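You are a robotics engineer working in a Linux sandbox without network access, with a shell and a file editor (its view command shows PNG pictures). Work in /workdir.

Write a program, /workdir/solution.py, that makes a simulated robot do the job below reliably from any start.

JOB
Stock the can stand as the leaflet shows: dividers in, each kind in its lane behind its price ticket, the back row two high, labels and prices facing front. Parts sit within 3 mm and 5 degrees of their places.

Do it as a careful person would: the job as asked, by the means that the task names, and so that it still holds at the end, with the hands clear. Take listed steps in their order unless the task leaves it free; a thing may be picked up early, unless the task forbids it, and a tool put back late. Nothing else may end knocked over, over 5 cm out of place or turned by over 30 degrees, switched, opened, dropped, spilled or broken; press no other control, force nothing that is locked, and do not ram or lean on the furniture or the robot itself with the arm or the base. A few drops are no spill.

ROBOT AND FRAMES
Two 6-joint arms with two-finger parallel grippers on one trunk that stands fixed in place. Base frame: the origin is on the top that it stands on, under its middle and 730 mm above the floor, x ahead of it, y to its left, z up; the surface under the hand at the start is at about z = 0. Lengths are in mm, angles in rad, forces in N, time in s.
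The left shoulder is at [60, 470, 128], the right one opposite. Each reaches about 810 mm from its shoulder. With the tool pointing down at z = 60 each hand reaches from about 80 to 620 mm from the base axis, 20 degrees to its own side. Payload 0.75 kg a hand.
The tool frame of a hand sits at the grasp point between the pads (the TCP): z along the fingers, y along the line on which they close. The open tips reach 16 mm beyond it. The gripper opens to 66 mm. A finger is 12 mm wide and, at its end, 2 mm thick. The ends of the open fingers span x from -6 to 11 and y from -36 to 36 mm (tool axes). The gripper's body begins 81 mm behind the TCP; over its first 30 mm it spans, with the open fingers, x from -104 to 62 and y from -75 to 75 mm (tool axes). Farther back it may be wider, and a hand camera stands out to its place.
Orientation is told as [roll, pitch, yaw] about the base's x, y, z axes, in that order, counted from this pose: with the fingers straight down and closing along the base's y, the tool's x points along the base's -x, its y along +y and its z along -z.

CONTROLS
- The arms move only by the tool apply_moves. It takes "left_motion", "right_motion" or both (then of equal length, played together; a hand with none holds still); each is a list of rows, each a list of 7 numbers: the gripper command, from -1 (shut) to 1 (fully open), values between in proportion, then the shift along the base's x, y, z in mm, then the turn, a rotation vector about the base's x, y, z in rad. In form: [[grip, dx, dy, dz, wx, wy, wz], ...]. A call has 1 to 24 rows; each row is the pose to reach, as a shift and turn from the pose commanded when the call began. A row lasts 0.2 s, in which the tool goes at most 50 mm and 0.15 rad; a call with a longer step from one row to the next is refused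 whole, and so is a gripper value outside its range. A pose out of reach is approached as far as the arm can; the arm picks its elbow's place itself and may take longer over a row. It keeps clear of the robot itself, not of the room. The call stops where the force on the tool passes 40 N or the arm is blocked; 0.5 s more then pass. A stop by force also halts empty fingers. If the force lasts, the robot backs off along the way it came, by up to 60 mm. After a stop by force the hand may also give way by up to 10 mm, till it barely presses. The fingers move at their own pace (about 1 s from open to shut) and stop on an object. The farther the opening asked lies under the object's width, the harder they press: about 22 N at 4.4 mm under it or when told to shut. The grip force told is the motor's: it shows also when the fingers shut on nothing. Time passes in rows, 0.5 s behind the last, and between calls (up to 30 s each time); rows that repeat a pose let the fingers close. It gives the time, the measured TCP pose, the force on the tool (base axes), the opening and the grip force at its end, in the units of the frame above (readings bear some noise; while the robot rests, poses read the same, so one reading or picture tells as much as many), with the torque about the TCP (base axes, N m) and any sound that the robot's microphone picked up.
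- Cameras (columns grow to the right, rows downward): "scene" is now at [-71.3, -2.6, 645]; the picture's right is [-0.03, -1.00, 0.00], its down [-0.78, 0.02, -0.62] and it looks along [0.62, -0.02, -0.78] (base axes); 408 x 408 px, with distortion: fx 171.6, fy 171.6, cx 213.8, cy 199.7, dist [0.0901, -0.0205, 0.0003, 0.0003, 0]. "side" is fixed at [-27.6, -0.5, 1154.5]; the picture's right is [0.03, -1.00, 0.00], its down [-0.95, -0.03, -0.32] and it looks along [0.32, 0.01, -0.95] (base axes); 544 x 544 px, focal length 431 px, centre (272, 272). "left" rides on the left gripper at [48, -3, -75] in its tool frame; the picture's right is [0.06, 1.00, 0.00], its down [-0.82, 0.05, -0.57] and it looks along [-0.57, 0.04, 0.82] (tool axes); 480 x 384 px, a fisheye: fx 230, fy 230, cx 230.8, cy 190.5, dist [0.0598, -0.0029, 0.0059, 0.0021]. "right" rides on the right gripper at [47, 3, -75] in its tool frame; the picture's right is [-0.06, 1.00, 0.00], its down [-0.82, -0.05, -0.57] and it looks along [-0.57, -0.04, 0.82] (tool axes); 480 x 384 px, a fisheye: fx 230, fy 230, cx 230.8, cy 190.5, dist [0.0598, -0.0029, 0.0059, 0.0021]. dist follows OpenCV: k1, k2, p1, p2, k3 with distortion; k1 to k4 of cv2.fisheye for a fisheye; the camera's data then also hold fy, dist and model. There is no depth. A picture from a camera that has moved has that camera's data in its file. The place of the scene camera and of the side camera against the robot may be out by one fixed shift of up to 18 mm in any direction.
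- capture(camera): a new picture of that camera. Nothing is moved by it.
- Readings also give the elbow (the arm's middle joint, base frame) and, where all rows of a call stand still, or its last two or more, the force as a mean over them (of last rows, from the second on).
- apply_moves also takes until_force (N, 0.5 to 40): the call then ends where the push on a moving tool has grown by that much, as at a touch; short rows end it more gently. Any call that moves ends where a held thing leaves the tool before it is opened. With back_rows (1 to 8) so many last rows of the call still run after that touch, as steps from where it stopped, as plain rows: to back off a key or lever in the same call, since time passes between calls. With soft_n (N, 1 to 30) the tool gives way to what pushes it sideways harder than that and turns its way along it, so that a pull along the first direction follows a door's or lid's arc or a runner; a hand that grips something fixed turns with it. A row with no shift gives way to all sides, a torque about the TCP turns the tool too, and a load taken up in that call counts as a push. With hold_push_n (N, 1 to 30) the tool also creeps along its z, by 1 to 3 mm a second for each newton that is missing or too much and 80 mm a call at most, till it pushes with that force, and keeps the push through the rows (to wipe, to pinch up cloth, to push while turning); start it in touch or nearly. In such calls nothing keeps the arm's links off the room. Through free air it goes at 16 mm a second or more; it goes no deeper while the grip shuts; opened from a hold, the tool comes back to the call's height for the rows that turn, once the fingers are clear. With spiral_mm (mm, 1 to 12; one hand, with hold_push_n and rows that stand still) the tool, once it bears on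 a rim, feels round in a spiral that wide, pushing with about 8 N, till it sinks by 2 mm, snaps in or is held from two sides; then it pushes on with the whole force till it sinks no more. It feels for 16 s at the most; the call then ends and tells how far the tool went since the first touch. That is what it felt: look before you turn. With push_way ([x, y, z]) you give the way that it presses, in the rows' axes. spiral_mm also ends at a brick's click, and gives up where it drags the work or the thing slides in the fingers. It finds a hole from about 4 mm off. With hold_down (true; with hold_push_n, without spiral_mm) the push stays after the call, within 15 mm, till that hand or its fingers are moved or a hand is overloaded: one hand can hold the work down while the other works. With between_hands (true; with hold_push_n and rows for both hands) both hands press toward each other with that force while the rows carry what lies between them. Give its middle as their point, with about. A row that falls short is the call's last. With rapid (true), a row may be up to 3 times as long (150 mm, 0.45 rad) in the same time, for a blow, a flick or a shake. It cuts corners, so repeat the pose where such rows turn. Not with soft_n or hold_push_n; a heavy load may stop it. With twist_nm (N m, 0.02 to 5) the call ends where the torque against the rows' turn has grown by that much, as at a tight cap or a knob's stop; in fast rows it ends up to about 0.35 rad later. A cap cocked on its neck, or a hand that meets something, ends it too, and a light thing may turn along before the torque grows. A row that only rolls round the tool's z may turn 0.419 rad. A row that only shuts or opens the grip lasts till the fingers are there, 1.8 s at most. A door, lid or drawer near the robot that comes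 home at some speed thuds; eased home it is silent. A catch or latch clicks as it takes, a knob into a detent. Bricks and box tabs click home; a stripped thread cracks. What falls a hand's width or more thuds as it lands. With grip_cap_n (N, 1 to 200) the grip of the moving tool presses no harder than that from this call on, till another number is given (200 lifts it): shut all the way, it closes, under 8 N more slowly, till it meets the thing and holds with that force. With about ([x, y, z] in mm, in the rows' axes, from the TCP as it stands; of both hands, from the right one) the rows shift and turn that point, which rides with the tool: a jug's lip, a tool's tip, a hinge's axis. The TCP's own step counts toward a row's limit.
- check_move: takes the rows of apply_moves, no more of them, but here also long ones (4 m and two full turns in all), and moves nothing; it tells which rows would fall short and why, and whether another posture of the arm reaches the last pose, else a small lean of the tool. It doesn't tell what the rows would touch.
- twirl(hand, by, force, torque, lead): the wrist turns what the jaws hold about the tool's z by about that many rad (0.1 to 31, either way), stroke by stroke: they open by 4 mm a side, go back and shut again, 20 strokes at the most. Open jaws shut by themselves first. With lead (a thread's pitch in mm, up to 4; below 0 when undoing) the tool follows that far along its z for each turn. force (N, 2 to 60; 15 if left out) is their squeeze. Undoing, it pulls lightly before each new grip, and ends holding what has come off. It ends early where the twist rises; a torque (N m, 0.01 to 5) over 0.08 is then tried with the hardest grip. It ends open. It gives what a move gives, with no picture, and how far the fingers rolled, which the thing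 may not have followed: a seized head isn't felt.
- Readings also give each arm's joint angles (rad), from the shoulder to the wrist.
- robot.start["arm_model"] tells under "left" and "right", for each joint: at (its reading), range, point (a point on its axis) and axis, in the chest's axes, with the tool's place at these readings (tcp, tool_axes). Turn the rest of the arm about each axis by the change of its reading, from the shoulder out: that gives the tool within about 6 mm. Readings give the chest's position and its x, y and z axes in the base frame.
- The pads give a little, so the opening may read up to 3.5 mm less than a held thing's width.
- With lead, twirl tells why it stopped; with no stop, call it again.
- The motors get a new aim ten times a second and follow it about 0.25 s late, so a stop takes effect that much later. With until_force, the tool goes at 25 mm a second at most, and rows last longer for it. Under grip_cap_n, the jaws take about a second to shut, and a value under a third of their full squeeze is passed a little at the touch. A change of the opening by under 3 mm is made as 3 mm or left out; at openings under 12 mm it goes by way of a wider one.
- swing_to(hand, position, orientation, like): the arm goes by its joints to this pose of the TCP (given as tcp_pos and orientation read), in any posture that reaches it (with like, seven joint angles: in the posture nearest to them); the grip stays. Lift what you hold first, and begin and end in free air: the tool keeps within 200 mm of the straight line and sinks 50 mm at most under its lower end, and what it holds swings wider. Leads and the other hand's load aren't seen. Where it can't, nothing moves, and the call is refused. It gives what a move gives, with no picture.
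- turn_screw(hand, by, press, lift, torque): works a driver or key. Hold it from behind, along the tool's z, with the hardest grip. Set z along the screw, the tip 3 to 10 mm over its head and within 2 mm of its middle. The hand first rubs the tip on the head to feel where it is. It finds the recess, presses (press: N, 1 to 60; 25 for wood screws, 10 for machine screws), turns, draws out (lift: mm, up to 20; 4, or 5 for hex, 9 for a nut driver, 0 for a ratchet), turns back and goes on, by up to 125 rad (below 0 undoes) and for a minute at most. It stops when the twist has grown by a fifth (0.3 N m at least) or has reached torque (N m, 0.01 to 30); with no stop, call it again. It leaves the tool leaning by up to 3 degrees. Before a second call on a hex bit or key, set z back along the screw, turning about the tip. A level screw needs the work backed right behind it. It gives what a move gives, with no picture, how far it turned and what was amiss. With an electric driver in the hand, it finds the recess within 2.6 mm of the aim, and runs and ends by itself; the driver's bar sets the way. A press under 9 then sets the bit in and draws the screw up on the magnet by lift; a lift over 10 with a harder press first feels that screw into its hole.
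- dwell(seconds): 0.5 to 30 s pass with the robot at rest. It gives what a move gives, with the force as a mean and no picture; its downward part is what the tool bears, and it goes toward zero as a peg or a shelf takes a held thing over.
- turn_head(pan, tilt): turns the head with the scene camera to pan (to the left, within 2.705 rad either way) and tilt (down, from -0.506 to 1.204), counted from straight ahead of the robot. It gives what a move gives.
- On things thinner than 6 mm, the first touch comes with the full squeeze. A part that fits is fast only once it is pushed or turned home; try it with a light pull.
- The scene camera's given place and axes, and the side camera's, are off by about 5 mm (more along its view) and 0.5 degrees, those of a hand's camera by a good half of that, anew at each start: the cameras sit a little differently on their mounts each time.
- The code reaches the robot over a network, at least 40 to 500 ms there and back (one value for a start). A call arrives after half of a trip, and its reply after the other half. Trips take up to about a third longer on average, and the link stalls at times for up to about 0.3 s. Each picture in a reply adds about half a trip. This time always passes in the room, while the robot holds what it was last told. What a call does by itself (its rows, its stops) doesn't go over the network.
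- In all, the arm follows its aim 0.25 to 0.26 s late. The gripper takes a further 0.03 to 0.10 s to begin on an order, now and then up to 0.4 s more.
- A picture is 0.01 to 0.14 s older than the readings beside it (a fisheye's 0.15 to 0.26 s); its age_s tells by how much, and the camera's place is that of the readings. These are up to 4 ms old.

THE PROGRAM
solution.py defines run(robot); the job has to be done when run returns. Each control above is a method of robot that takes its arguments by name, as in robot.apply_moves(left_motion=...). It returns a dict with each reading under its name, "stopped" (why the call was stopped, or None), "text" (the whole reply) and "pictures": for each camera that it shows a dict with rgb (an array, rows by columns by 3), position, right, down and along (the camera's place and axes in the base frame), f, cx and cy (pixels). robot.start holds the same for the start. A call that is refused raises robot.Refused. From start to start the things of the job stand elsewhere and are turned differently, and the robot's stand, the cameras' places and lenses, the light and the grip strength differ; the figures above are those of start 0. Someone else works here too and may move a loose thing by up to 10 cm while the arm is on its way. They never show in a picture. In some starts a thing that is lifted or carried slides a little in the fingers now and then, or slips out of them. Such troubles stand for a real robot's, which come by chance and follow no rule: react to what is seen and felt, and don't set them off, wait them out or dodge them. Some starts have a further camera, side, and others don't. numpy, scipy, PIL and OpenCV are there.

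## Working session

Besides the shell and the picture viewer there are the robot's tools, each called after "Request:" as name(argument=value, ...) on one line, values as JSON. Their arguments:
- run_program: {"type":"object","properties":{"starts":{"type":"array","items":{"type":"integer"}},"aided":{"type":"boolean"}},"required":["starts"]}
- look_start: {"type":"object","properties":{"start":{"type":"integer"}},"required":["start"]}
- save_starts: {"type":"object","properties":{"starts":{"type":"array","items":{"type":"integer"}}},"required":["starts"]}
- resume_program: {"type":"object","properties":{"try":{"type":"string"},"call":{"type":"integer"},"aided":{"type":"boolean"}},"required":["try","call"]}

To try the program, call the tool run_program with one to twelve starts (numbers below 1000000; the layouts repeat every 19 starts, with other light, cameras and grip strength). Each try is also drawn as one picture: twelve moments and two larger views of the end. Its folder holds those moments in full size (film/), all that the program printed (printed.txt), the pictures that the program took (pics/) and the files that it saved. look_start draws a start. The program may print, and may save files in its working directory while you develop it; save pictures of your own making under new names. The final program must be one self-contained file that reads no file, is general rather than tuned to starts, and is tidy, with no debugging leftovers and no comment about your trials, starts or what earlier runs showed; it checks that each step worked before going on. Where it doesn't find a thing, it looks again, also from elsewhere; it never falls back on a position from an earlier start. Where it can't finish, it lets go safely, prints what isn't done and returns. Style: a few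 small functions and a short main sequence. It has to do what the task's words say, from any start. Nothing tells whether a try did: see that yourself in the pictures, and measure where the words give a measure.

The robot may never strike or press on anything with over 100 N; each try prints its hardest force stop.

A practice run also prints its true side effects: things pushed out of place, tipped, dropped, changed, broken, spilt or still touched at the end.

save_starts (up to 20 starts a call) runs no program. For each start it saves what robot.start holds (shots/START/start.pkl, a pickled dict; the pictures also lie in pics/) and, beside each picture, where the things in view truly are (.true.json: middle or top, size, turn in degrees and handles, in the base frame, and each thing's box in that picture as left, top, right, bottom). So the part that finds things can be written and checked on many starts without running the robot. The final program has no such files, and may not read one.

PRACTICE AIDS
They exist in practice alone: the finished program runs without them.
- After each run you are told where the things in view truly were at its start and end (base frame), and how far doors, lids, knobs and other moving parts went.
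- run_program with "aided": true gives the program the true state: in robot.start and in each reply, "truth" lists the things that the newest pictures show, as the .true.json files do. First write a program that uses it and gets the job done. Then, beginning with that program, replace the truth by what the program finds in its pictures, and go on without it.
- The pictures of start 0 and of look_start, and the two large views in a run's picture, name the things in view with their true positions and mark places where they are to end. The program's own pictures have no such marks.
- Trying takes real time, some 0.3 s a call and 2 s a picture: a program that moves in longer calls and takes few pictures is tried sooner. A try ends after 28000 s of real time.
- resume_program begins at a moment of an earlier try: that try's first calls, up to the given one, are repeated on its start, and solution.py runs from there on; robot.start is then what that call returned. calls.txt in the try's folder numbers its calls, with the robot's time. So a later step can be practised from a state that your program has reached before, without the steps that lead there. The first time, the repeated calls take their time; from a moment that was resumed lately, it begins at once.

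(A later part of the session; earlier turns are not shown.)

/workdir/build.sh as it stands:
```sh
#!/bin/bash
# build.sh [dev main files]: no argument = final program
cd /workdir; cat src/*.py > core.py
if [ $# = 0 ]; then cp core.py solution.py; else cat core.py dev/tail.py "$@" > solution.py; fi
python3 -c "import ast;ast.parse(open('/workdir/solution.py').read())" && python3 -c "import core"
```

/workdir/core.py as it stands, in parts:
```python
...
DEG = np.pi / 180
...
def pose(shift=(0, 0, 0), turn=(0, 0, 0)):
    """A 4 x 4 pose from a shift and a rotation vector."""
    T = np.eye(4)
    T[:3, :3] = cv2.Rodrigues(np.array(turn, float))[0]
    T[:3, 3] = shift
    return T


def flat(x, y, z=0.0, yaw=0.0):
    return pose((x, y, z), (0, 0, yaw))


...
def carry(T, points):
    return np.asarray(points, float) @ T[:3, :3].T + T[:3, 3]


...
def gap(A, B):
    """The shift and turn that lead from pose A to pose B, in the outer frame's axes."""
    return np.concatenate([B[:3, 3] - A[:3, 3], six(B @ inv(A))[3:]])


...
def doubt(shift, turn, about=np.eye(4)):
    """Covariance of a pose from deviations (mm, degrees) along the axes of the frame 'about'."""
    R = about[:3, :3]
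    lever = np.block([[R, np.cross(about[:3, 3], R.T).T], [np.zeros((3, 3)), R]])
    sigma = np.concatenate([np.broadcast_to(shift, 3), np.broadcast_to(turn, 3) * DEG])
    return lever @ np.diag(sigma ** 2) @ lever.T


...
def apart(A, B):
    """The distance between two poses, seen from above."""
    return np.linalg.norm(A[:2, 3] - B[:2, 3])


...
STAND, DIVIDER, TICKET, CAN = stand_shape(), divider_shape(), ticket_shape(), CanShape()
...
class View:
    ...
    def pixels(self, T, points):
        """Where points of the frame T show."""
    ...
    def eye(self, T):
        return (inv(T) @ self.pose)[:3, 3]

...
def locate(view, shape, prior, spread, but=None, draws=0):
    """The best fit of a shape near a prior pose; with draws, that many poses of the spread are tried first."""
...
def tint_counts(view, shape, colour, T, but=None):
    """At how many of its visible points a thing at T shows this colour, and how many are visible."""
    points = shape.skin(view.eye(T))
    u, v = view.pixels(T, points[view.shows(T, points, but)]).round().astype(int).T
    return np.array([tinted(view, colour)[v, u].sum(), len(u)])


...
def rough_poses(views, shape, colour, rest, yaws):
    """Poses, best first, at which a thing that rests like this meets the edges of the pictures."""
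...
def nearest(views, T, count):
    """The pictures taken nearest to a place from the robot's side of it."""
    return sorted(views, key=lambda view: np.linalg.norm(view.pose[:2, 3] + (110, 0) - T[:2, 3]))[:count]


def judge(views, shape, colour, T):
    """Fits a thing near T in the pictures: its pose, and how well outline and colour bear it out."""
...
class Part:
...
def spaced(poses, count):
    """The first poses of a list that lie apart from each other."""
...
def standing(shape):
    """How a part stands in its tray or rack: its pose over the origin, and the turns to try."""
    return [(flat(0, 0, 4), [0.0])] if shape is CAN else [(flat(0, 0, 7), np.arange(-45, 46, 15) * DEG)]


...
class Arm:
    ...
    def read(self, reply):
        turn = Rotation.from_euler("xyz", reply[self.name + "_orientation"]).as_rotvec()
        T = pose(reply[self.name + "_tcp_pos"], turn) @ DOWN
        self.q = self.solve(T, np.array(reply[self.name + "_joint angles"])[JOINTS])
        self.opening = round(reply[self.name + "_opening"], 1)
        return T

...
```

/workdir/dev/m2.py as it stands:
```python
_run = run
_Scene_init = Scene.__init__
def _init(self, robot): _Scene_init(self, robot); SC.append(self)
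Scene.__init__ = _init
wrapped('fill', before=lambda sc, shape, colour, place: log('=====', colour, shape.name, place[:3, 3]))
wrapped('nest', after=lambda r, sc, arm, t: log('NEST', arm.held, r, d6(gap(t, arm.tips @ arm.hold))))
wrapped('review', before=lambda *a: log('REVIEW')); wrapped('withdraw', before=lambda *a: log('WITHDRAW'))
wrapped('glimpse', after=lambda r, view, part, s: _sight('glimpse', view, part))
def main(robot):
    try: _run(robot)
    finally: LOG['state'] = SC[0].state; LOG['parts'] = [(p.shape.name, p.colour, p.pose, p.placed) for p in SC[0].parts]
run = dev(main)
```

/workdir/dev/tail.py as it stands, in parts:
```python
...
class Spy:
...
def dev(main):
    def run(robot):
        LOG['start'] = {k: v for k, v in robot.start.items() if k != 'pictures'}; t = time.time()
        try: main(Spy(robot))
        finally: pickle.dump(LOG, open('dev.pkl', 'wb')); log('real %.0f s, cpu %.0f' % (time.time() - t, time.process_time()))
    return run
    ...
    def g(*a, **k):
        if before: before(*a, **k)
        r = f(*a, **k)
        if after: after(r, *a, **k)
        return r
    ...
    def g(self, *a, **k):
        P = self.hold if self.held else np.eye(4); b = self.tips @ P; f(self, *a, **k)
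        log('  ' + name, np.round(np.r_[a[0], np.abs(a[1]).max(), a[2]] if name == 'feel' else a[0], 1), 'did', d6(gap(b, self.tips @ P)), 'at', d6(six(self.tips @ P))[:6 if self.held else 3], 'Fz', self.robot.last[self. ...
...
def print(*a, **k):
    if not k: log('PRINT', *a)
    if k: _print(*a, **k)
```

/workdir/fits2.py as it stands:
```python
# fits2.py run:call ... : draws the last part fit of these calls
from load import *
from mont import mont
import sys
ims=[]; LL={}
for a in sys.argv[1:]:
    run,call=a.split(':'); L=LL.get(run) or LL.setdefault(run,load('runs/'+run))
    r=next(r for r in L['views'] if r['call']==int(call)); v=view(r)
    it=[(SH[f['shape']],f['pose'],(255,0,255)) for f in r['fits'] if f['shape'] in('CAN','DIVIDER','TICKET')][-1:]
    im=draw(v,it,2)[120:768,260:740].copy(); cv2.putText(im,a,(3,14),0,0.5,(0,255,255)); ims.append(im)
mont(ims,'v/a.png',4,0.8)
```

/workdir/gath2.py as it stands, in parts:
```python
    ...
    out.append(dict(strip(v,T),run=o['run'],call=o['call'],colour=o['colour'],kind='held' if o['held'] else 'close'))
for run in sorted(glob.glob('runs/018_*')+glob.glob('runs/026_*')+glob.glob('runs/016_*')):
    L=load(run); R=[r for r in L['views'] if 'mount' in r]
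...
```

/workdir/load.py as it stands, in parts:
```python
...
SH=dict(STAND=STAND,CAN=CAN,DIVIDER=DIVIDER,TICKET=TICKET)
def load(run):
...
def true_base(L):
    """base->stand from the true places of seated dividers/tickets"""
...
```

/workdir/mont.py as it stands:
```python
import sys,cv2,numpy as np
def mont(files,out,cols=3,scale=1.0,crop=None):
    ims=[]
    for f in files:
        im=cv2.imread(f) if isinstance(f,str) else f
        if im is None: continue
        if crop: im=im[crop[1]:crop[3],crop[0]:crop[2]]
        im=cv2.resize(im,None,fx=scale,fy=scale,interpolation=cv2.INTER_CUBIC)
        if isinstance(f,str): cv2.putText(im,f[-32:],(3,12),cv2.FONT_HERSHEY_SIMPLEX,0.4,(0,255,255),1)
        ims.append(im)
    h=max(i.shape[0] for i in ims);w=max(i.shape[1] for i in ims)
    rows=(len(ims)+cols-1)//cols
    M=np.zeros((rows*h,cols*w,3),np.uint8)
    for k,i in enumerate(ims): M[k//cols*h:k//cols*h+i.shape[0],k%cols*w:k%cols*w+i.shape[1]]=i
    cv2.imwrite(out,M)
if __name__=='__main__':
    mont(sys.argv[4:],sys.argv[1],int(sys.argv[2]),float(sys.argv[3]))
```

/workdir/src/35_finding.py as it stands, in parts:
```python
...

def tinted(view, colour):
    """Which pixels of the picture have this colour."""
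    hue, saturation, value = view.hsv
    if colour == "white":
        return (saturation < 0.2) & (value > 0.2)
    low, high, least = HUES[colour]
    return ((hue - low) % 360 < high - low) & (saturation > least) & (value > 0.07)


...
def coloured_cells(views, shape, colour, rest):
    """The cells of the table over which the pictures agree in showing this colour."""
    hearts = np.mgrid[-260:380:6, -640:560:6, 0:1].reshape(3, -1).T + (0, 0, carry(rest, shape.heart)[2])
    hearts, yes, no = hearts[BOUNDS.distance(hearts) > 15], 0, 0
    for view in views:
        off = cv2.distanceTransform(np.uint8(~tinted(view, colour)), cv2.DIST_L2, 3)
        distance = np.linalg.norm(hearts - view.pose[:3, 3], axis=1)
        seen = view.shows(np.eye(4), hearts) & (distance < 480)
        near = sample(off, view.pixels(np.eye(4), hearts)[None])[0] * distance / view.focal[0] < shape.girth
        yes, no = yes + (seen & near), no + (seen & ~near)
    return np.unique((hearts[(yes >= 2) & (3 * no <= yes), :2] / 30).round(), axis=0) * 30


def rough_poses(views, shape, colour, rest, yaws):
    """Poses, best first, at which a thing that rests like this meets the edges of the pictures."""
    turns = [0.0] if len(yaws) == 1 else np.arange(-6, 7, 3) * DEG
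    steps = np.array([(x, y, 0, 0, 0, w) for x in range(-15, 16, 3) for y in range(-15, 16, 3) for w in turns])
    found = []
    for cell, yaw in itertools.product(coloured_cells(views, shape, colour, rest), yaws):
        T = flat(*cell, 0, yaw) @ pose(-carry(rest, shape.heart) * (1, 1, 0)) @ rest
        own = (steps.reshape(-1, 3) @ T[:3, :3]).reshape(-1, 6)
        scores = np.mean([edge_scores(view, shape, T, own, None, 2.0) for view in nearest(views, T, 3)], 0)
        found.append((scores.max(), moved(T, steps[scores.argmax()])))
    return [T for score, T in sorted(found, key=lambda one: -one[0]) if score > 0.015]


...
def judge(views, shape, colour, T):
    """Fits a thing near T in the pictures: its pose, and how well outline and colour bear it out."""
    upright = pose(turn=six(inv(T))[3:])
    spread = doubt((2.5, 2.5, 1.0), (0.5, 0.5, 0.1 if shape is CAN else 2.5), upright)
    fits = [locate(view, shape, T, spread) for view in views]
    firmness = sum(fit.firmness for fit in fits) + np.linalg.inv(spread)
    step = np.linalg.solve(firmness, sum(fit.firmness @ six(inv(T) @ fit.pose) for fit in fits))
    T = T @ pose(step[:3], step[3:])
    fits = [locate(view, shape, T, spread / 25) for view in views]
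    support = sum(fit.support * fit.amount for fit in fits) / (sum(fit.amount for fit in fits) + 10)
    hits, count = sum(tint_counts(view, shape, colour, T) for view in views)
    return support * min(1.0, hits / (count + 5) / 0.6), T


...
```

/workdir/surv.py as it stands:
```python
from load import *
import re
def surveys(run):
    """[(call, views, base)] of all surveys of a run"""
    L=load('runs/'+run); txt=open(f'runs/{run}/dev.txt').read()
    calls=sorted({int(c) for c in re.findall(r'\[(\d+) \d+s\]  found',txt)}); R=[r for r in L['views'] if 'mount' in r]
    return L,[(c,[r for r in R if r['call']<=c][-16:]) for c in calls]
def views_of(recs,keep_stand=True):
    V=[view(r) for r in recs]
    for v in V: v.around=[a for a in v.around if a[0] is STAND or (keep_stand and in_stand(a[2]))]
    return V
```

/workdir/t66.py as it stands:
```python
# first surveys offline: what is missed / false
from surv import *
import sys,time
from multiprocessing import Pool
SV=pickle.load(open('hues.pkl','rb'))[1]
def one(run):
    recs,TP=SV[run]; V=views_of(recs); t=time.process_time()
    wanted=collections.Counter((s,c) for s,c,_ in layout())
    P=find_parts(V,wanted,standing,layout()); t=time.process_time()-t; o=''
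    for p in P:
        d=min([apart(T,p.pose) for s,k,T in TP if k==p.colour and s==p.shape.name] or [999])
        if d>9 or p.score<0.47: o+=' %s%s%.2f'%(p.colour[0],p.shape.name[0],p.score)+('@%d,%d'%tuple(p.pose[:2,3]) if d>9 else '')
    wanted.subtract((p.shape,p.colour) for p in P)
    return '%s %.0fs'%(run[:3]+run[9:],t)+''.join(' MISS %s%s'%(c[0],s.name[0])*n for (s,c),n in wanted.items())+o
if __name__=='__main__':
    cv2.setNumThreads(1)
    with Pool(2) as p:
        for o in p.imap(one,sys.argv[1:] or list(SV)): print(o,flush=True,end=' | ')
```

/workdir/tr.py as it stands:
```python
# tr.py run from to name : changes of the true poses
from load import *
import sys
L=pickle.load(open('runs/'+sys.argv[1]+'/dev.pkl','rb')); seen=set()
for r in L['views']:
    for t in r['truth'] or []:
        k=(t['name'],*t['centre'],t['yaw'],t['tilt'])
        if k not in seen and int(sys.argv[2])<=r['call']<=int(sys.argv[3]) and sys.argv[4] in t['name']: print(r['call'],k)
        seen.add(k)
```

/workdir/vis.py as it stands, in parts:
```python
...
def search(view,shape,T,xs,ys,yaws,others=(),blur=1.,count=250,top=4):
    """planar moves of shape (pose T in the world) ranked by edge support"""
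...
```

```bash
cd /workdir && sleep 100; cat t66.log | tail -c 250; cat > t70.py <<'E'
from surv import *
import sys
SV=pickle.load(open('hues.pkl','rb'))[1]
for a in sys.argv[1:]:
    run,what=a.split(':'); recs,TP=SV[run]; V=views_of(recs); TP=[Part(SH[s.upper()],k,T) for s,k,T in TP]
    for p in TP:
        if p.colour[0]+p.shape.name[0]!=what: continue
        for v in V: v.around=v.around[:1]
        R=[T for rest,yaws in standing(p.shape) for T in spaced(rough_poses(V,p.shape,p.colour,rest,yaws),60)]
        k=[i for i,T in enumerate(R) if apart(T,p.pose)<12]
        o='%s %s %s cands %d rank %s'%(run,what,p.pose[:2,3].round(),len(R),[(i,d6) for i in k[:2] for d6 in [np.r_[gap(p.pose,R[i])[:2],gap(p.pose,R[i])[5]/DEG].round().tolist()]])
        N=nearest(V,p.pose,4); s0,T=judge(N,p.shape,p.colour,p.pose)
        for v in V: v.around=v.around[:1]+[(q,q.shape,q.pose,1.0) for q in TP if q is not p]
        s,T=judge(N,p.shape,p.colour,p.pose); o+=' bare %.2f full %.2f'%(s0,s)+str(gap(p.pose,T)[:3])
        for v in N:
            f=locate(v,p.shape,T,doubt(.5,.2)); g=locate(v,p.shape,T,doubt((3,3,1),(.5,.5,2.5)),draws=300); o+=' | %.2f(%.2f)/%d t%d/%d'%(f.support,g.support,f.amount,*tint_counts(v,p.shape,p.colour,T))
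        print(o)
E
python3 t70.py 027_start10:gc 018_start10:gc 027_start12:wd 027_start17:wd 027_start18:wd 027_start13:gt 027_start13:rt 018_start6:gt 027_start12:bt
```

```text
 | 0266 45s gt0.41 | 0267 46s | 0268 44s | 02710 45s gc0.45 gc0.38 | 02711 46s | 02712 46s wd0.45@284,210 bt0.41 | 02713 44s yt0.47 rt0.40 gt0.38 | 02714 43s | 02715 44s gt0.37 | 02716 45s | 02717 42s MISS wd | 02718 43s wd0.55@285,-223 | 0279 43s | 027_start10 gc [  76. -410.] cands 53 rank [(1, [-1.0, 2.0, 17.0])] bare 0.34 full 0.38[-0.4  0.3  1. ] | 0.58(0.59)/61 t12/52 | 0.57(0.60)/51 t43/72 | 0.60(0.63)/41 t28/66 | 0.55(0.56)/38 t0/0
027_start10 gc [ 159. -400.] cands 53 rank [(2, [0.0, -2.0, 43.0])] bare 0.45 full 0.52[-1.2 -0.4  2.2] | 0.59(0.61)/52 t49/72 | 0.61(0.62)/61 t24/48 | 0.62(0.64)/39 t28/65 | 0.43(0.46)/19 t25/28
027_start10 gc [  66. -328.] cands 53 rank [(0, [0.0, 1.0, 0.0]), (4, [9.0, -2.0, 0.0])] bare 0.51 full 0.53[0.3 0.5 1.9] | 0.49(0.52)/37 t41/53 | 0.60(0.61)/57 t41/64 | 0.41(0.45)/27 t29/37 | 0.62(0.63)/65 t52/64
018_start10 gc [  76. -410.] cands 53 rank [(1, [-1.0, 2.0, 17.0])] bare 0.28 full 0.31[-0.7  0.7  1.3] | 0.61(0.64)/59 t0/52 | 0.56(0.60)/50 t40/72 | 0.61(0.63)/41 t30/66 | 0.42(0.43)/37 t0/0
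018_start10 gc [ 159. -400.] cands 53 rank [(2, [-3.0, -2.0, 43.0]), (3, [6.0, 1.0, 43.0])] bare 0.46 full 0.52[-1.4 -0.4  1.9] | 0.60(0.61)/52 t44/72 | 0.62(0.64)/61 t22/44 | 0.55(0.59)/39 t37/65 | 0.39(0.46)/21 t25/32
018_start10 gc [  66. -328.] cands 53 rank [(0, [0.0, 1.0, 0.0]), (4, [9.0, -2.0, 0.0])] bare 0.53 full 0.55[0.1 0.5 1.9] | 0.51(0.50)/35 t40/52 | 0.62(0.62)/59 t37/60 | 0.43(0.46)/26 t19/26 | 0.63(0.65)/66 t49/64
027_start12 wd [-45. 217.] cands 60 rank [(0, [-3.0, -1.0, 0.0])] bare 0.86 full 0.86[-0.7  0.4  0.1] | 0.86(0.86)/99 t48/48 | 0.85(0.86)/89 t48/48 | 0.95(0.97)/91 t47/47 | 0.88(0.94)/28 t10/10
027_start12 wd [-31. 193.] cands 60 rank [] bare 0.81 full 0.83[-0.4  0.3 -0.3] | 0.85(0.84)/93 t48/48 | 0.87(0.88)/79 t47/47 | 0.88(0.90)/98 t48/48 | 0.79(0.81)/31 t18/18
027_start12 wd [-17. 169.] cands 60 rank [(5, [-1.0, -1.0, 0.0])] bare 0.79 full 0.83[-0.2  0.  -0.2] | 0.84(0.83)/79 t46/46 | 0.87(0.88)/97 t48/48 | 0.82(0.82)/74 t41/41 | 0.92(0.93)/43 t26/26
027_start17 wd [104. 256.] cands 60 rank [(1, [-2.0, 2.0, 1.0])] bare 0.85 full 0.85[-0.5  0.6 -0.2] | 0.91(0.91)/98 t48/48 | 0.88(0.88)/88 t48/48 | 0.90(0.91)/54 t24/24 | 0.83(0.86)/75 t48/48
027_start17 wd [ 99. 228.] cands 60 rank [] bare 0.79 full 0.79[-0.2  0.8 -0.4] | 0.78(0.80)/95 t48/48 | 0.83(0.83)/89 t48/48 | 0.79(0.79)/75 t48/48 | 0.91(0.92)/57 t26/27
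027_start17 wd [ 94. 200.] cands 60 rank [(4, [-1.0, 1.0, 1.0])] bare 0.72 full 0.73[ 0.2  0.9 -0.5] | 0.71(0.73)/90 t48/48 | 0.72(0.75)/95 t48/48 | 0.74(0.73)/75 t48/48 | 0.90(0.90)/61 t27/28
027_start18 wd [ 97. 254.] cands 60 rank [(0, [-1.0, 1.0, -1.0]), (29, [8.0, -2.0, 2.0])] bare 0.84 full 0.85[-0.4  0.8 -0.2] | 0.89(0.87)/94 t48/48 | 0.87(0.87)/84 t46/48 | 0.89(0.91)/48 t18/18 | 0.86(0.87)/69 t48/48
027_start18 wd [ 89. 227.] cands 60 rank [] bare 0.81 full 0.81[-0.4  0.9 -0.4] | 0.82(0.86)/95 t48/48 | 0.86(0.86)/89 t48/48 | 0.82(0.82)/76 t48/48 | 0.89(0.89)/55 t24/25
027_start18 wd [ 81. 201.] cands 60 rank [(7, [0.0, 0.0, -1.0]), (18, [-9.0, 3.0, -1.0])] bare 0.78 full 0.79[-0.2 -0.  -0.2] | 0.76(0.77)/90 t48/48 | 0.86(0.90)/96 t48/48 | 0.74(0.75)/76 t48/48 | 0.90(0.92)/55 t26/26
027_start13 gt [  32. -220.] cands 60 rank [(0, [-2.0, 4.0, -9.0]), (3, [1.0, -5.0, 3.0])] bare 0.42 full 0.42[-1.  -0.3  1.3] | 0.66(0.83)/20 t54/60 | 0.26(0.67)/18 t55/60 | 0.65(0.76)/16 t49/60 | 0.34(0.82)/3 t19/19
027_start13 rt [ 111. -207.] cands 58 rank [(0, [0.0, 0.0, -3.0])] bare 0.41 full 0.41[-1.4 -0.8  1.9] | 0.31(0.67)/18 t57/60 | 0.52(0.71)/18 t60/60 | 0.58(0.78)/19 t60/60 | 0.52(0.54)/14 t56/60
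018_start6 gt [  70. -231.] cands 57 rank [(0, [-1.0, 3.0, -5.0])] bare 0.73 full 0.73[ 0.4 -0.6  0. ] | 0.87(0.89)/18 t53/60 | 0.80(0.80)/18 t60/60 | 0.87(0.86)/16 t54/60 | 0.83(0.84)/15 t58/60
027_start12 bt [  70. -216.] cands 60 rank [(0, [-1.0, 3.0, -5.0]), (5, [-1.0, -9.0, -5.0])] bare 0.52 full 0.52[ 0.1 -0.2 -1.1] | 0.51(0.76)/17 t60/60 | 0.73(0.75)/18 t60/60 | 0.52(0.76)/15 t60/60 | 0.63(0.82)/16 t60/60
```

```bash
cd /workdir && python3 - <<'E'
def sub(f,a,b):
    s=open(f).read(); assert a in s,(f,a); open(f,'w').write(s.replace(a,b,1))
f='src/35_finding.py'
sub(f,"(3 * no <= yes), :2] / 30).round(), axis=0) * 30","(3 * no <= yes), :2] / 20).round(), axis=0) * 20")
sub(f,"for x in range(-15, 16, 3) for y in range(-15, 16, 3) for w in turns])","for x in ACROSS_CELL for y in ACROSS_CELL for w in turns])")
sub(f,"\n\n\ndef tinted","\nACROSS_CELL = np.arange(-9, 10, 3)\n\n\ndef tinted")
sub(f,"fits = [locate(view, shape, T, spread) for view in views]","fits = [locate(view, shape, T, spread, draws=200 * (shape is TICKET)) for view in views]")
sub(f,"spread / 25) for view","spread / 9) for view")
sub(f,"hits / (count + 5) / 0.6)","hits / (count + 5) / 0.45)")
E
./build.sh dev/m2.py; OMP_NUM_THREADS=1 timeout 578 python3 t66.py 027_start{10,12,13,15,17,18} 018_start{10,0,1,6,8,3} 026_start{0,6}
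```

```text
02710 46s | 02712 49s | 02713 46s gt0.37 | 02715 50s | 02717 47s | 02718 49s | 01810 48s gc0.43 | 0180 53s | 0181 50s | 0186 50s | 0188 51s | 0183 49s | 0260 57s | 0266 53s | 
```

```bash
cd /workdir && ./lg 027_start15 520 560 "look|nudge" 150 | head -50; grep -E "PLAN|PRINT|sight" runs/027_start15/dev.txt | awk -F'[][ ]' '$2>585 && $2<700' | sed -E 's/ +/ /g; s/\[ /[/g; s/ [0-9]+s\]/]/; s/tint [^p]*//; s/step [^T]*//' | cut -c1-150 | head -40
```

```text
[520] dip 6.9 did [-0.2 -0.2 -4.2 0.2 0.2 0. ] at [50.5 101.6 18.1 0.1 -0.2 -0.3] Fz 5.7
[520] LET_GO
[522] glide left [49.7 101.9 119.4] miss [0.6 0.1 4.3 -0.5 -0.5 0.1] op 62.1 F [4.7, -7.7, 1.4]
[524] glide left [-1.3 131.9 127.4] miss [1. -0.5 1.4 -0.2 -0.3 0.1] op 66.0 F [2.2, -3.9, -1.2]
[525] sight blue can True sup 0.68 amt 83 tint [66 68] pose [51.1 101.4 17.5 -0. -0. -0.3] step [0.6 -0.3 0.1 -0. -0. -0. ] TRUE [346. 72. 62.] yaw -1
[525] label 0 match 1.01
[525] REVIEW
[526] glide left [-60. 130. 200.] miss [0. 1.9 -0.6 0.3 0.1 0.1] op 66.0 F [-0.2, 0.7, -4.9]
[528] glide left [-60. 40. 200.] miss [0.3 -1. -0.4 0.1 0.1 0. ] op 66.0 F [1.4, -1.9, 3.4]
[530] glide left [-38.5 391.2 260. ] miss [-1. 0. 0.1 -0.1 0. -0.4] op 66.0 F [2.0, -0.7, -0.9]
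[531] glide right [-60. -130. 200.] miss [-0.4 1.1 0.2 -0.1 0.1 0.1] op 66.0 F [-0.8, -1.9, 0.6]
[533] glide right [-60. -40. 200.] miss [0.4 -0.3 -0.2 -0.2 0.1 0.2] op 66.0 F [-0.2, -2.8, 0.5]
[534] ===== yellow can [131.4 34.1 136.9]
[534] PLAN yellow can right head 60 tilt 35 from [-52.3 -416. 4.4 41. ] to [131.4 34.1 136.9 0. ]
[535] glide right [-40.8 -474.6 114.4] miss [-0.7 -0.9 -0.4 -0.3 0.2 0.1] op 66.0 F [-2.3, 0.8, 1.2]
[536] sight yellow can True sup 0.55 amt 94 tint [54 72] pose [-53.1 -417.2 2.5 -0.2 0.2 41. ] step [-0.8 -1.2 -1.9 0. 0. -0. ] TRUE [244. -446. 48.] 
[536] label -2 match 0.70
[536] TAKE
[537] glide right [-53. -416.9 102.5] miss [-0.4 0. -0.2 0. -0.2 0.2] op 66.0 F [4.0, -2.7, -2.9]
[538] sight yellow can True sup 0.65 amt 115 tint [54 60] pose [-53.5 -416.8 2.4 -0.2 0.2 39. ] step [-0.3 0.5 -0. 0. 0. -0. ] TRUE [244. -446. 48.] y
[540] glide right [-53.4 -416.5 65.4] miss [-0. -0. 0.1 0.1 0. -0.1] op 62.1 F [-2.1, 1.5, 1.0]
[542] glide right [-53.3 -416.2 98.4] miss [0.2 -0.8 0.1 -0.3 0.1 -0. ] op 52.2 F [3.0, -3.5, -4.6]
[543] hold sup 0.67 amt 135 op 52.2 step [-1.5 -0.1 0.3 -0. -0.3 0. ] pose [-54.3 -417.1 35.9 -0.1 0.5 39. ] TRUE [244. -446. 81.] yaw 40 tilt 0 z 36.
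[543] label 0 match 0.64
[543] PUT
[545] glide right [131. 33.5 227.2] miss [-0.3 1.4 -1.4 0.1 -0.2 0.2] op 52.2 F [-1.6, -2.1, -0.6]
[546] hold sup 0.62 amt 136 op 52.2 step [0.6 0. -0.6 0. 0.2 -0. ] pose [130.2 35.3 164.6 0.1 -0.1 0.5] TRUE [426. 5. 208.] yaw 1 tilt 0 z 164.0
[547] glide right [130.8 32.2 211.1] miss [1.2 -0.7 0.3 -0.2 -0.2 -0.2] op 52.2 F [0.6, 0.0, -7.0]
[548] hold sup 0.64 amt 136 op 52.2 step [0.1 0.1 -0.1 0. 0. -0. ] pose [131.4 31. 148.9 -0.2 -0.1 -0.2] TRUE [427. 1. 192.] yaw 1 tilt 0 z 148.0
[548] sight yellow can glimpse sup 0.88 amt 38 tint [16 28] pose [130.9 32. 53. 0. 0.1 0.1] step [0.1 -0.4 0. -0. -0. 0. ] TRUE [427. 2. 97.] yaw 1 ti
[548] PRINT the lower yellow can has shifted
[548] WITHDRAW
[549] glide right [131.3 31.1 226.1] miss [0.5 0.4 3.3 0.3 -0.3 0. ] op 52.2 F [5.0, 5.0, 2.4]
[549] PUT
[550] glide right [-100. -80.1 84.2] miss [1. -0.2 0. -0.1 -0.1 -0.2] op 52.2 F [1.0, 2.8, -5.1]
[551] hold sup 0.76 amt 136 op 52.2 step [-0.5 0. -0.1 0.1 -0.5 -0. ] pose [-99.6 -81.9 20. 0.1 -0.1 -0.5] TRUE [197. -112. 64.] yaw 1 tilt 0 z 20.0
[552] glide right [-99.9 -80. 67.8] miss [0.2 -0.1 -2.4 -0.4 0.2 -0.2] op 52.2 F [-0.4, -5.4, -2.1]
[553] glide right [-99.9 -80. 68.8] miss [0.5 1. 1.4 0.3 -0.2 -0.3] op 52.2 F [1.5, 2.7, -6.0]
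[554] hold sup 0.71 amt 136 op 52.2 step [0.1 -0. 0.2 0.1 0.1 -0.1] pose [-100. -78.7 8.2 0.4 -0.1 -0.3] TRUE [197. -109. 53.] yaw 1 tilt 0 z 8.0
[559] dip 10.3 did [0.7 -2. -8.2 -1.2 0. -0.2] at [-100. -82. 0.1 -1.1 0.1 -0.2] Fz 5.3
[559] LET_GO
[596] PLAN yellow can left head -75 tilt 28 from [130.9 32. 53. 0.1] to [131.4 34.1 52.9 0. ]
[599] sight yellow can True sup 0.76 amt 68 pose [131.2 31.4 53.1 -0. 0.1 0.1] TRUE [427. 2. 97.] yaw 1 tilt 0 z 53.0
[601] sight yellow can True sup 0.70 amt 105 pose [131. 32.2 53.3 -0. 0. 0.1] TRUE [427. 2. 97.] yaw 1 tilt 0 z 53.0
[619] sight yellow can True sup 0.72 amt 66 pose [133.2 32.1 52.9 -0. 0. -0. ] TRUE [428. 3. 97.] yaw 0 tilt 0 z 53.0
[619] PLAN yellow can left head -75 tilt 28 from [133.2 32.1 52.9 -0. ] to [131.4 34.1 52.9 0. ]
[621] sight yellow can True sup 0.72 amt 67 pose [133.2 32.1 53. -0. 0. -0. ] TRUE [428. 3. 97.] yaw 0 tilt 0 z 53.0
[623] sight yellow can True sup 0.67 amt 104 pose [132.7 33. 53.2 -0.1 -0. -0. ] TRUE [428. 3. 97.] yaw 0 tilt 0 z 53.0
[645] sight yellow can True sup 0.73 amt 66 pose [133.4 32.6 52.9 -0. -0. -0.1] TRUE [429. 4. 97.] yaw 0 tilt 0 z 53.0
[645] PLAN yellow can left head -75 tilt 28 from [133.4 32.6 52.9 -0.1] to [131.4 34.1 52.9 0. ]
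[647] sight yellow can True sup 0.73 amt 67 pose [133.5 32.7 53. -0. -0. -0.1] TRUE [429. 4. 97.] yaw 0 tilt 0 z 53.0
[649] sight yellow can True sup 0.68 amt 103 pose [133.1 33.7 53.3 -0. -0. -0.1] TRUE [429. 4. 97.] yaw 0 tilt 0 z 53.0
[668] sight yellow can True sup 0.72 amt 67 pose [134.6 31.2 53. -0. 0. 0.2] TRUE [430. 3. 97.] yaw 1 tilt 0 z 53.0
[668] PLAN yellow can left head -75 tilt 28 from [134.6 31.2 53. 0.2] to [131.4 34.1 52.9 0. ]
[670] sight yellow can True sup 0.75 amt 67 pose [134.8 31.4 53. -0. 0. 0.2] TRUE [430. 3. 97.] yaw 1 tilt 0 z 53.0
[672] sight yellow can True sup 0.68 amt 105 pose [134.4 32.3 53.3 -0. -0. 0.2] TRUE [430. 3. 97.] yaw 1 tilt 0 z 53.0
[694] sight yellow can True sup 0.71 amt 67 pose [134.1 30.1 52.9 -0. 0. 0.2] TRUE [429. 2. 97.] yaw -1 tilt 0 z 53.0
[694] PLAN yellow can left head -75 tilt 28 from [134.1 30.1 52.9 0.2] to [131.4 34.1 52.9 0. ]
[696] sight yellow can True sup 0.76 amt 68 pose [133.9 30.1 53. -0. -0. 0.2] TRUE [429. 2. 97.] yaw -1 tilt 0 z 53.0
[698] sight yellow can True sup 0.65 amt 107 pose [133.6 31.1 53.2 -0. -0. 0.2] TRUE [429. 2. 97.] yaw -1 tilt 0 z 53.0
```

```bash
cd /workdir && ./lg 027_start15 649 668 "look" 150; cat > t71.py <<'E'
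# placing errors of cans (first inspect after let_go), seen and true
from load import *
import re,sys
E=[]
for run in sorted(glob.glob('runs/02[67]_*')):
    L=pickle.load(open(run+'/dev.pkl','rb')); lines=open(run+'/dev.txt').read().split('\n')
    try: b=true_base(L)
    except: continue
    for i,l in enumerate(lines):
        m=re.search(r'PLAN (\w+) can (\w+) head (\S+) tilt (\S+) from \[([^\]]*)\] to \[([^\]]*)\]',l)
        if m: cur=m
        if l.endswith('LET_GO') and 'cur' in dir():
            nx=next((x for x in lines[i:i+8] if 'sight' in x and ' can ' in x),None); to=np.array(cur[6].split(),float)
            if not nx or to[0]<0 or to[2]>100: continue
            p=np.array(re.search(r'pose \[([^\]]*)',nx)[1].split(),float); t=re.search(r'TRUE \[([^\]]*)',nx)
            at=re.search(r'at \[([^\]]*)',lines[i-1]); at=np.array(at[1].split(),float) if at else p*np.nan
            if not t or np.linalg.norm(p[:2]-to[:2])>10: continue
            t=carry(b,np.array(t[1].split(),float)); R=flat(0,0,0,-float(cur[3])*DEG)[:2,:2]
            E.append(np.r_[cur[2]=='left',float(cur[4]),R@(at[:2]-to[:2]),R@(p[:2]-to[:2]),R@(t[:2]-to[:2]),t[:2]-to[:2]])
E=np.array(E)
for k,g in (('R',E[E[:,0]==0]),('L',E[E[:,0]==1]),('tilt>25',E[E[:,1]>25]),('tilt<25',E[E[:,1]<25])): print(k,len(g),'at/seen/true/true-xy mean',np.nanmean(g[:,2:],0),'sd',np.nanstd(g[:,2:],0),'seen>2:',(np.hypot(g[:,4],g[:,5])>2).sum())
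E
python3 t71.py
```

```text
[649] sight yellow can True sup 0.68 amt 103 tint [43 48] pose [133.1 33.7 53.3 -0. -0. -0.1] step [-0.4 0.9 0.3 -0. -0. 0. ] TRUE [429. 4. 97.] yaw 0
[651] glide left [133. 33.7 116.3] miss [-0. 0.7 -2.9 0.1 0.2 0. ] op 62.1 F [-6.3, 8.3, -1.9]
[653] glide left [132.9 34. 176.5] miss [0.9 0.1 4.6 -0.2 -0.3 0.5] op 52.2 F [10.7, -10.6, 1.8]
[654] hold sup 0.72 amt 140 op 52.2 step [0.5 0.2 -1.8 -0.2 0. 0.1] pose [135.4 33.2 122.1 -0.5 -0.3 0.3] TRUE [431. 4. 164.] yaw 1 tilt 0 z 120.0
[654] label 1 match 0.84
[654] PUT
[655] glide left [131.7 33.2 181.7] miss [-1.2 -0.1 5. -0.4 -0.3 -0.1] op 52.2 F [7.4, -8.3, -0.9]
[656] hold sup 0.74 amt 140 op 52.2 step [-0.1 0.3 0.1 -0.2 -0. 0.1] pose [132.4 32.7 127.7 -0.6 -0.3 -0.2] TRUE [428. 3. 170.] yaw -1 tilt 0 z 126.0
[657] glide left [131.6 33.3 165.7] miss [-1. 0.4 3. -0.1 -0.1 -0.1] op 52.2 F [-4.6, 2.7, -6.6]
[658] glide left [131.6 33.3 118.7] miss [0.2 -2.5 -5.5 0.2 0.6 -0.2] op 52.2 F [-3.0, 2.6, 2.5]
[659] hold sup 0.73 amt 95 op 52.2 step [-0. 0.3 -0. -0.2 -0. 0.1] pose [133. 31.2 53.7 -0. 0.5 -0.2] TRUE [429. 1. 97.] yaw -1 tilt 1 z 53.0
[660] dip -4.6 did [-0.9 0.6 1.7 0.2 -0.1 0. ] at [132.1 31.8 55.4 0.2 0.3 -0.2] Fz -6.2
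[661] dip -3.2 did [1.3 -0.2 2.6 -0.2 -0.2 -0.1] at [133.4 31.6 58. -0. 0.1 -0.2] Fz -1.8
[662] nudge [-1.7 2.1] did [-1.3 2.3 -0.2 0.4 0.5 0.4] at [132.1 33.9 57.8 0.4 0.5 0.1] Fz -4.9
[663] dip 6.9 did [-0. -0.6 -3.9 -0. 0.4 0. ] at [132.1 33.4 53.9 0.4 0.9 0.2] Fz 2.2
[663] LET_GO
[665] glide left [133.3 31.9 154.9] miss [0.9 -1. 0.2 -0.1 -0.1 -0.1] op 62.2 F [10.6, -11.8, 1.5]
[667] glide left [116.4 91.3 162.9] miss [0.6 -0.2 -1.6 -0. 0.2 -0.1] op 66.0 F [2.8, -3.5, -2.8]
[668] sight yellow can True sup 0.72 amt 67 tint [36 38] pose [134.6 31.2 53. -0. 0. 0.2] step [2.5 -2.2 0.1 -0. 0. -0. ] TRUE [430. 3. 97.] yaw 1 til
[668] label 0 match 0.35
[668] PLAN yellow can left head -75 tilt 28 from [134.6 31.2 53. 0.2] to [131.4 34.1 52.9 0. ]
R 65 at/seen/true/true-xy mean [-0.3 -0.1  0.   0.1 -0.6  0.1 -0.6 -0.4] sd [0.8 0.7 0.7 0.8 0.8 0.8 0.6 0.9] seen>2: 2
L 97 at/seen/true/true-xy mean [ 0.6  0.3  2.   0.9  0.8  0.7  0.8 -0.6] sd [1.2 0.8 2.  1.4 1.8 1.4 1.6 1.5] seen>2: 53
tilt>25 89 at/seen/true/true-xy mean [ 0.7  0.2  2.   1.   0.8  0.8  0.9 -0.8] sd [1.1 0.9 2.  1.5 1.8 1.4 1.6 1.5] seen>2: 50
tilt<25 73 at/seen/true/true-xy mean [-0.3  0.   0.1  0.1 -0.5  0.1 -0.5 -0.1] sd [0.7 0.6 0.9 0.7 1.  0.8 0.8 1. ] seen>2: 5
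```

```bash
cd /workdir && for a in "027_start10 386 391" "027_start12 374 378" "027_start14 765 769" "027_start13 412 417" "027_start11 449 454"; do ./lg $a "look|nudge|glide|label" 190; done; python3 tr.py 027_start11 440 520 tomato; python3 fits2.py 027_start10:391 027_start12:378 027_start14:769 027_start13:417
```

```text
[388] sight red can True sup 0.75 amt 94 tint [62 68] pose [-75.5 83.1 -1.1 -0. 0. -0.1] step [0.2 1.1 -1.1 -0. 0. -0. ] 
[388] PLAN red can right head 60 tilt 0 from [-75.5 83.1 -1.1 -0.1] to [131.4 -34.1 52.9 0. ]
[391] sight red can False sup 0.05 amt 93 tint [0 64] pose [-79.7 87.3 -1. -0. 0. -0.1] step [-4.2 4.1 0. -0. -0. 0. ] 
[391] PRINT the red can is not where it was
[391] WITHDRAW
[375] sight red can True sup 0.67 amt 92 tint [36 64] pose [-76.4 81.6 -0.6 -0. -0. -0.1] step [-0.7 -0.4 -0.6 -0. -0. 0. ] 
[375] PLAN red can right head 60 tilt 20 from [-76.4 81.6 -0.6 -0.1] to [131.4 -34.1 52.9 0. ]
[378] sight red can False sup 0.21 amt 91 tint [1 72] pose [-74.1 79.9 -0.7 -0. -0. -0.1] step [2.2 -1.7 -0.1 0. 0. 0. ] 
[378] PRINT the red can is not where it was
[378] WITHDRAW
[766] sight red can True sup 0.73 amt 89 tint [54 64] pose [-74.4 80.5 -0.3 -0. -0. -0.3] step [0.6 0.1 -0.3 -0. -0. 0. ] TRUE [222. 51. 44.] yaw 0 tilt 0 z 0.0
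[766] PLAN red can right head 60 tilt 28 from [-74.4 80.5 -0.3 -0.3] to [131.4 -34.1 136.9 0. ]
[769] sight red can False sup 0.15 amt 93 tint [12 72] pose [-72.8 80.5 0.6 -0. -0. -0.3] step [1.7 -0.1 0.9 0. -0. -0. ] 
[769] PRINT the red can is not where it was
[769] WITHDRAW
[415] found red can 0.67 [83.9 376.5 6. 9. ]
[415] found red can 0.65 [0. 368.8 5.8 24. ]
[415] found red can 0.64 [75.7 460.7 5.3 -3. ]
[415] found blue can 0.58 [167.8 385.1 6.1 -42. ]
[415] found blue can 0.54 [-7.6 452.3 5.6 41. ]
[415] found blue can 0.52 [158.1 468.6 5.1 -43. ]
[415] found yellow can 0.38 [16.6 -347.7 4.4 49. ]
[415] ===== yellow can [131.4 34.1 52.9]
[415] PLAN yellow can right head 30 tilt 28 from [16.6 -347.7 4.4 49. ] to [131.4 34.1 52.9 0. ]
[417] sight yellow can False sup 0.49 amt 94 tint [23 72] pose [15.8 -348.6 4.8 -0. 0.1 49. ] step [-0.8 -0.9 0.4 -0. -0. 0. ] 
[417] PRINT the yellow can is not where it was
[417] WITHDRAW
[452] TEXT ['stopped in row 6 (left hand): the held thing left the tool; the commanded pose is now the measured one']
[452] PRINT the red can is not in the left hand
[452] WITHDRAW
457 ('tomato paste can', 299.0, 336.0, 48.0, -97.0, 0)
499 ('tomato paste can', 299.0, 336.0, 82.0, -98.0, 0)
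502 ('tomato paste can', 346.0, -65.0, 148.0, -90.0, 1)
507 ('tomato paste can', 346.0, -65.0, 67.0, -90.0, 0)
516 ('tomato paste can', 348.0, -65.0, 62.0, -90.0, 0)
```

View /workdir/v/a.png

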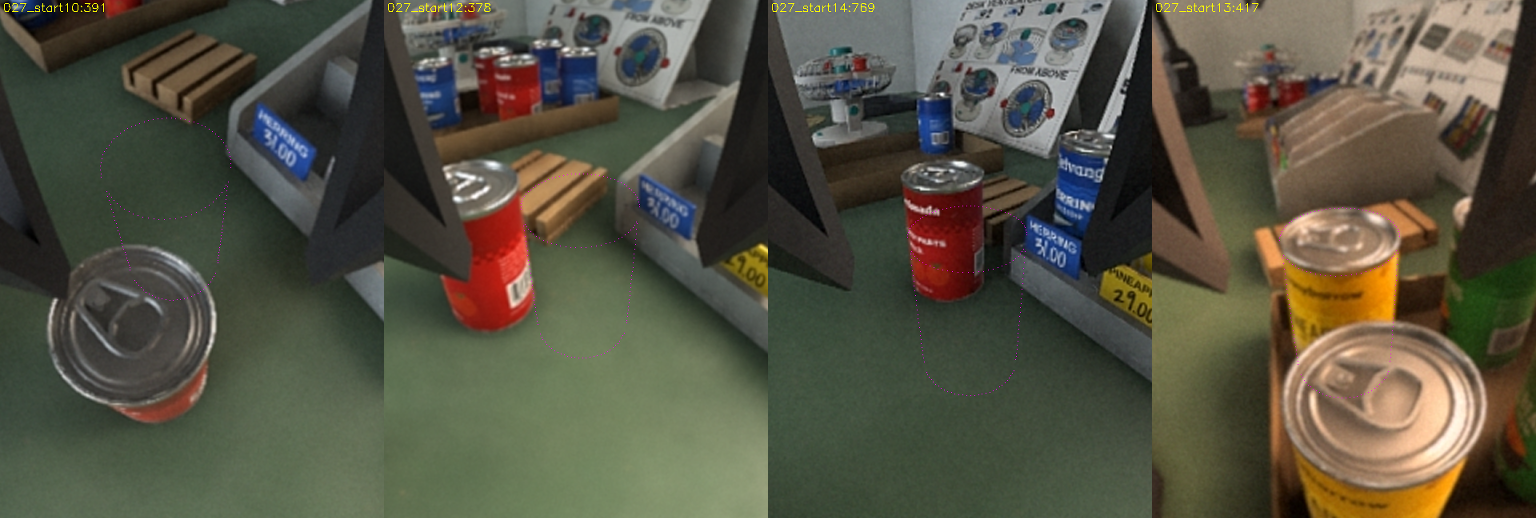

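```bash
cd /workdir; sed -i "s#glob.glob('runs/026_\*')#glob.glob('runs/02[67]_*')#" gath2.py && sed -i "s/for B,blank,chans,sig in .*/for B,blank,chans,sig in [(B3,(60,64),['bright','pale'],20)]:/" t51.py && (OMP_NUM_THREADS=1 nohup sh -c "python3 gath.py cans.pkl 015 016 018 019 026 027 && python3 gath2.py && python3 t51.py" > gath.log 2>&1 &); cat > t72.py <<'E'
# what the fallen cans look like in the surveys
from surv import *
from mont import mont
ims=[]
for run,call,c in ('026_start0',440,(64,203,50)),('026_start0',930,(150,-185,27)),('026_start7',645,(-84,74,27)):
    L,S=surveys(run); call,R=next(s for s in S if s[0]>call); V=views_of(R)
    for v in nearest(V,flat(*c),4):
        u=v.pixels(np.eye(4),np.array([c],float))[0].astype(int); im=cv2.copyMakeBorder(v.rgb[...,::-1],100,100,100,100,0)[u[1]+20:u[1]+180,u[0]+20:u[0]+180][::-1,::-1]
        ims.append(cv2.resize(im,None,fx=2,fy=2,interpolation=cv2.INTER_CUBIC))
mont(ims,'v/a.png',4)
E
python3 t72.py
```

```text
Traceback (most recent call last):
  File "/workdir/t72.py", line 6, in <module>
    L,S=surveys(run); call,R=next(s for s in S if s[0]>call); V=views_of(R)
                             ~~~~^^^^^^^^^^^^^^^^^^^^^^^^^^^
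StopIteration
```

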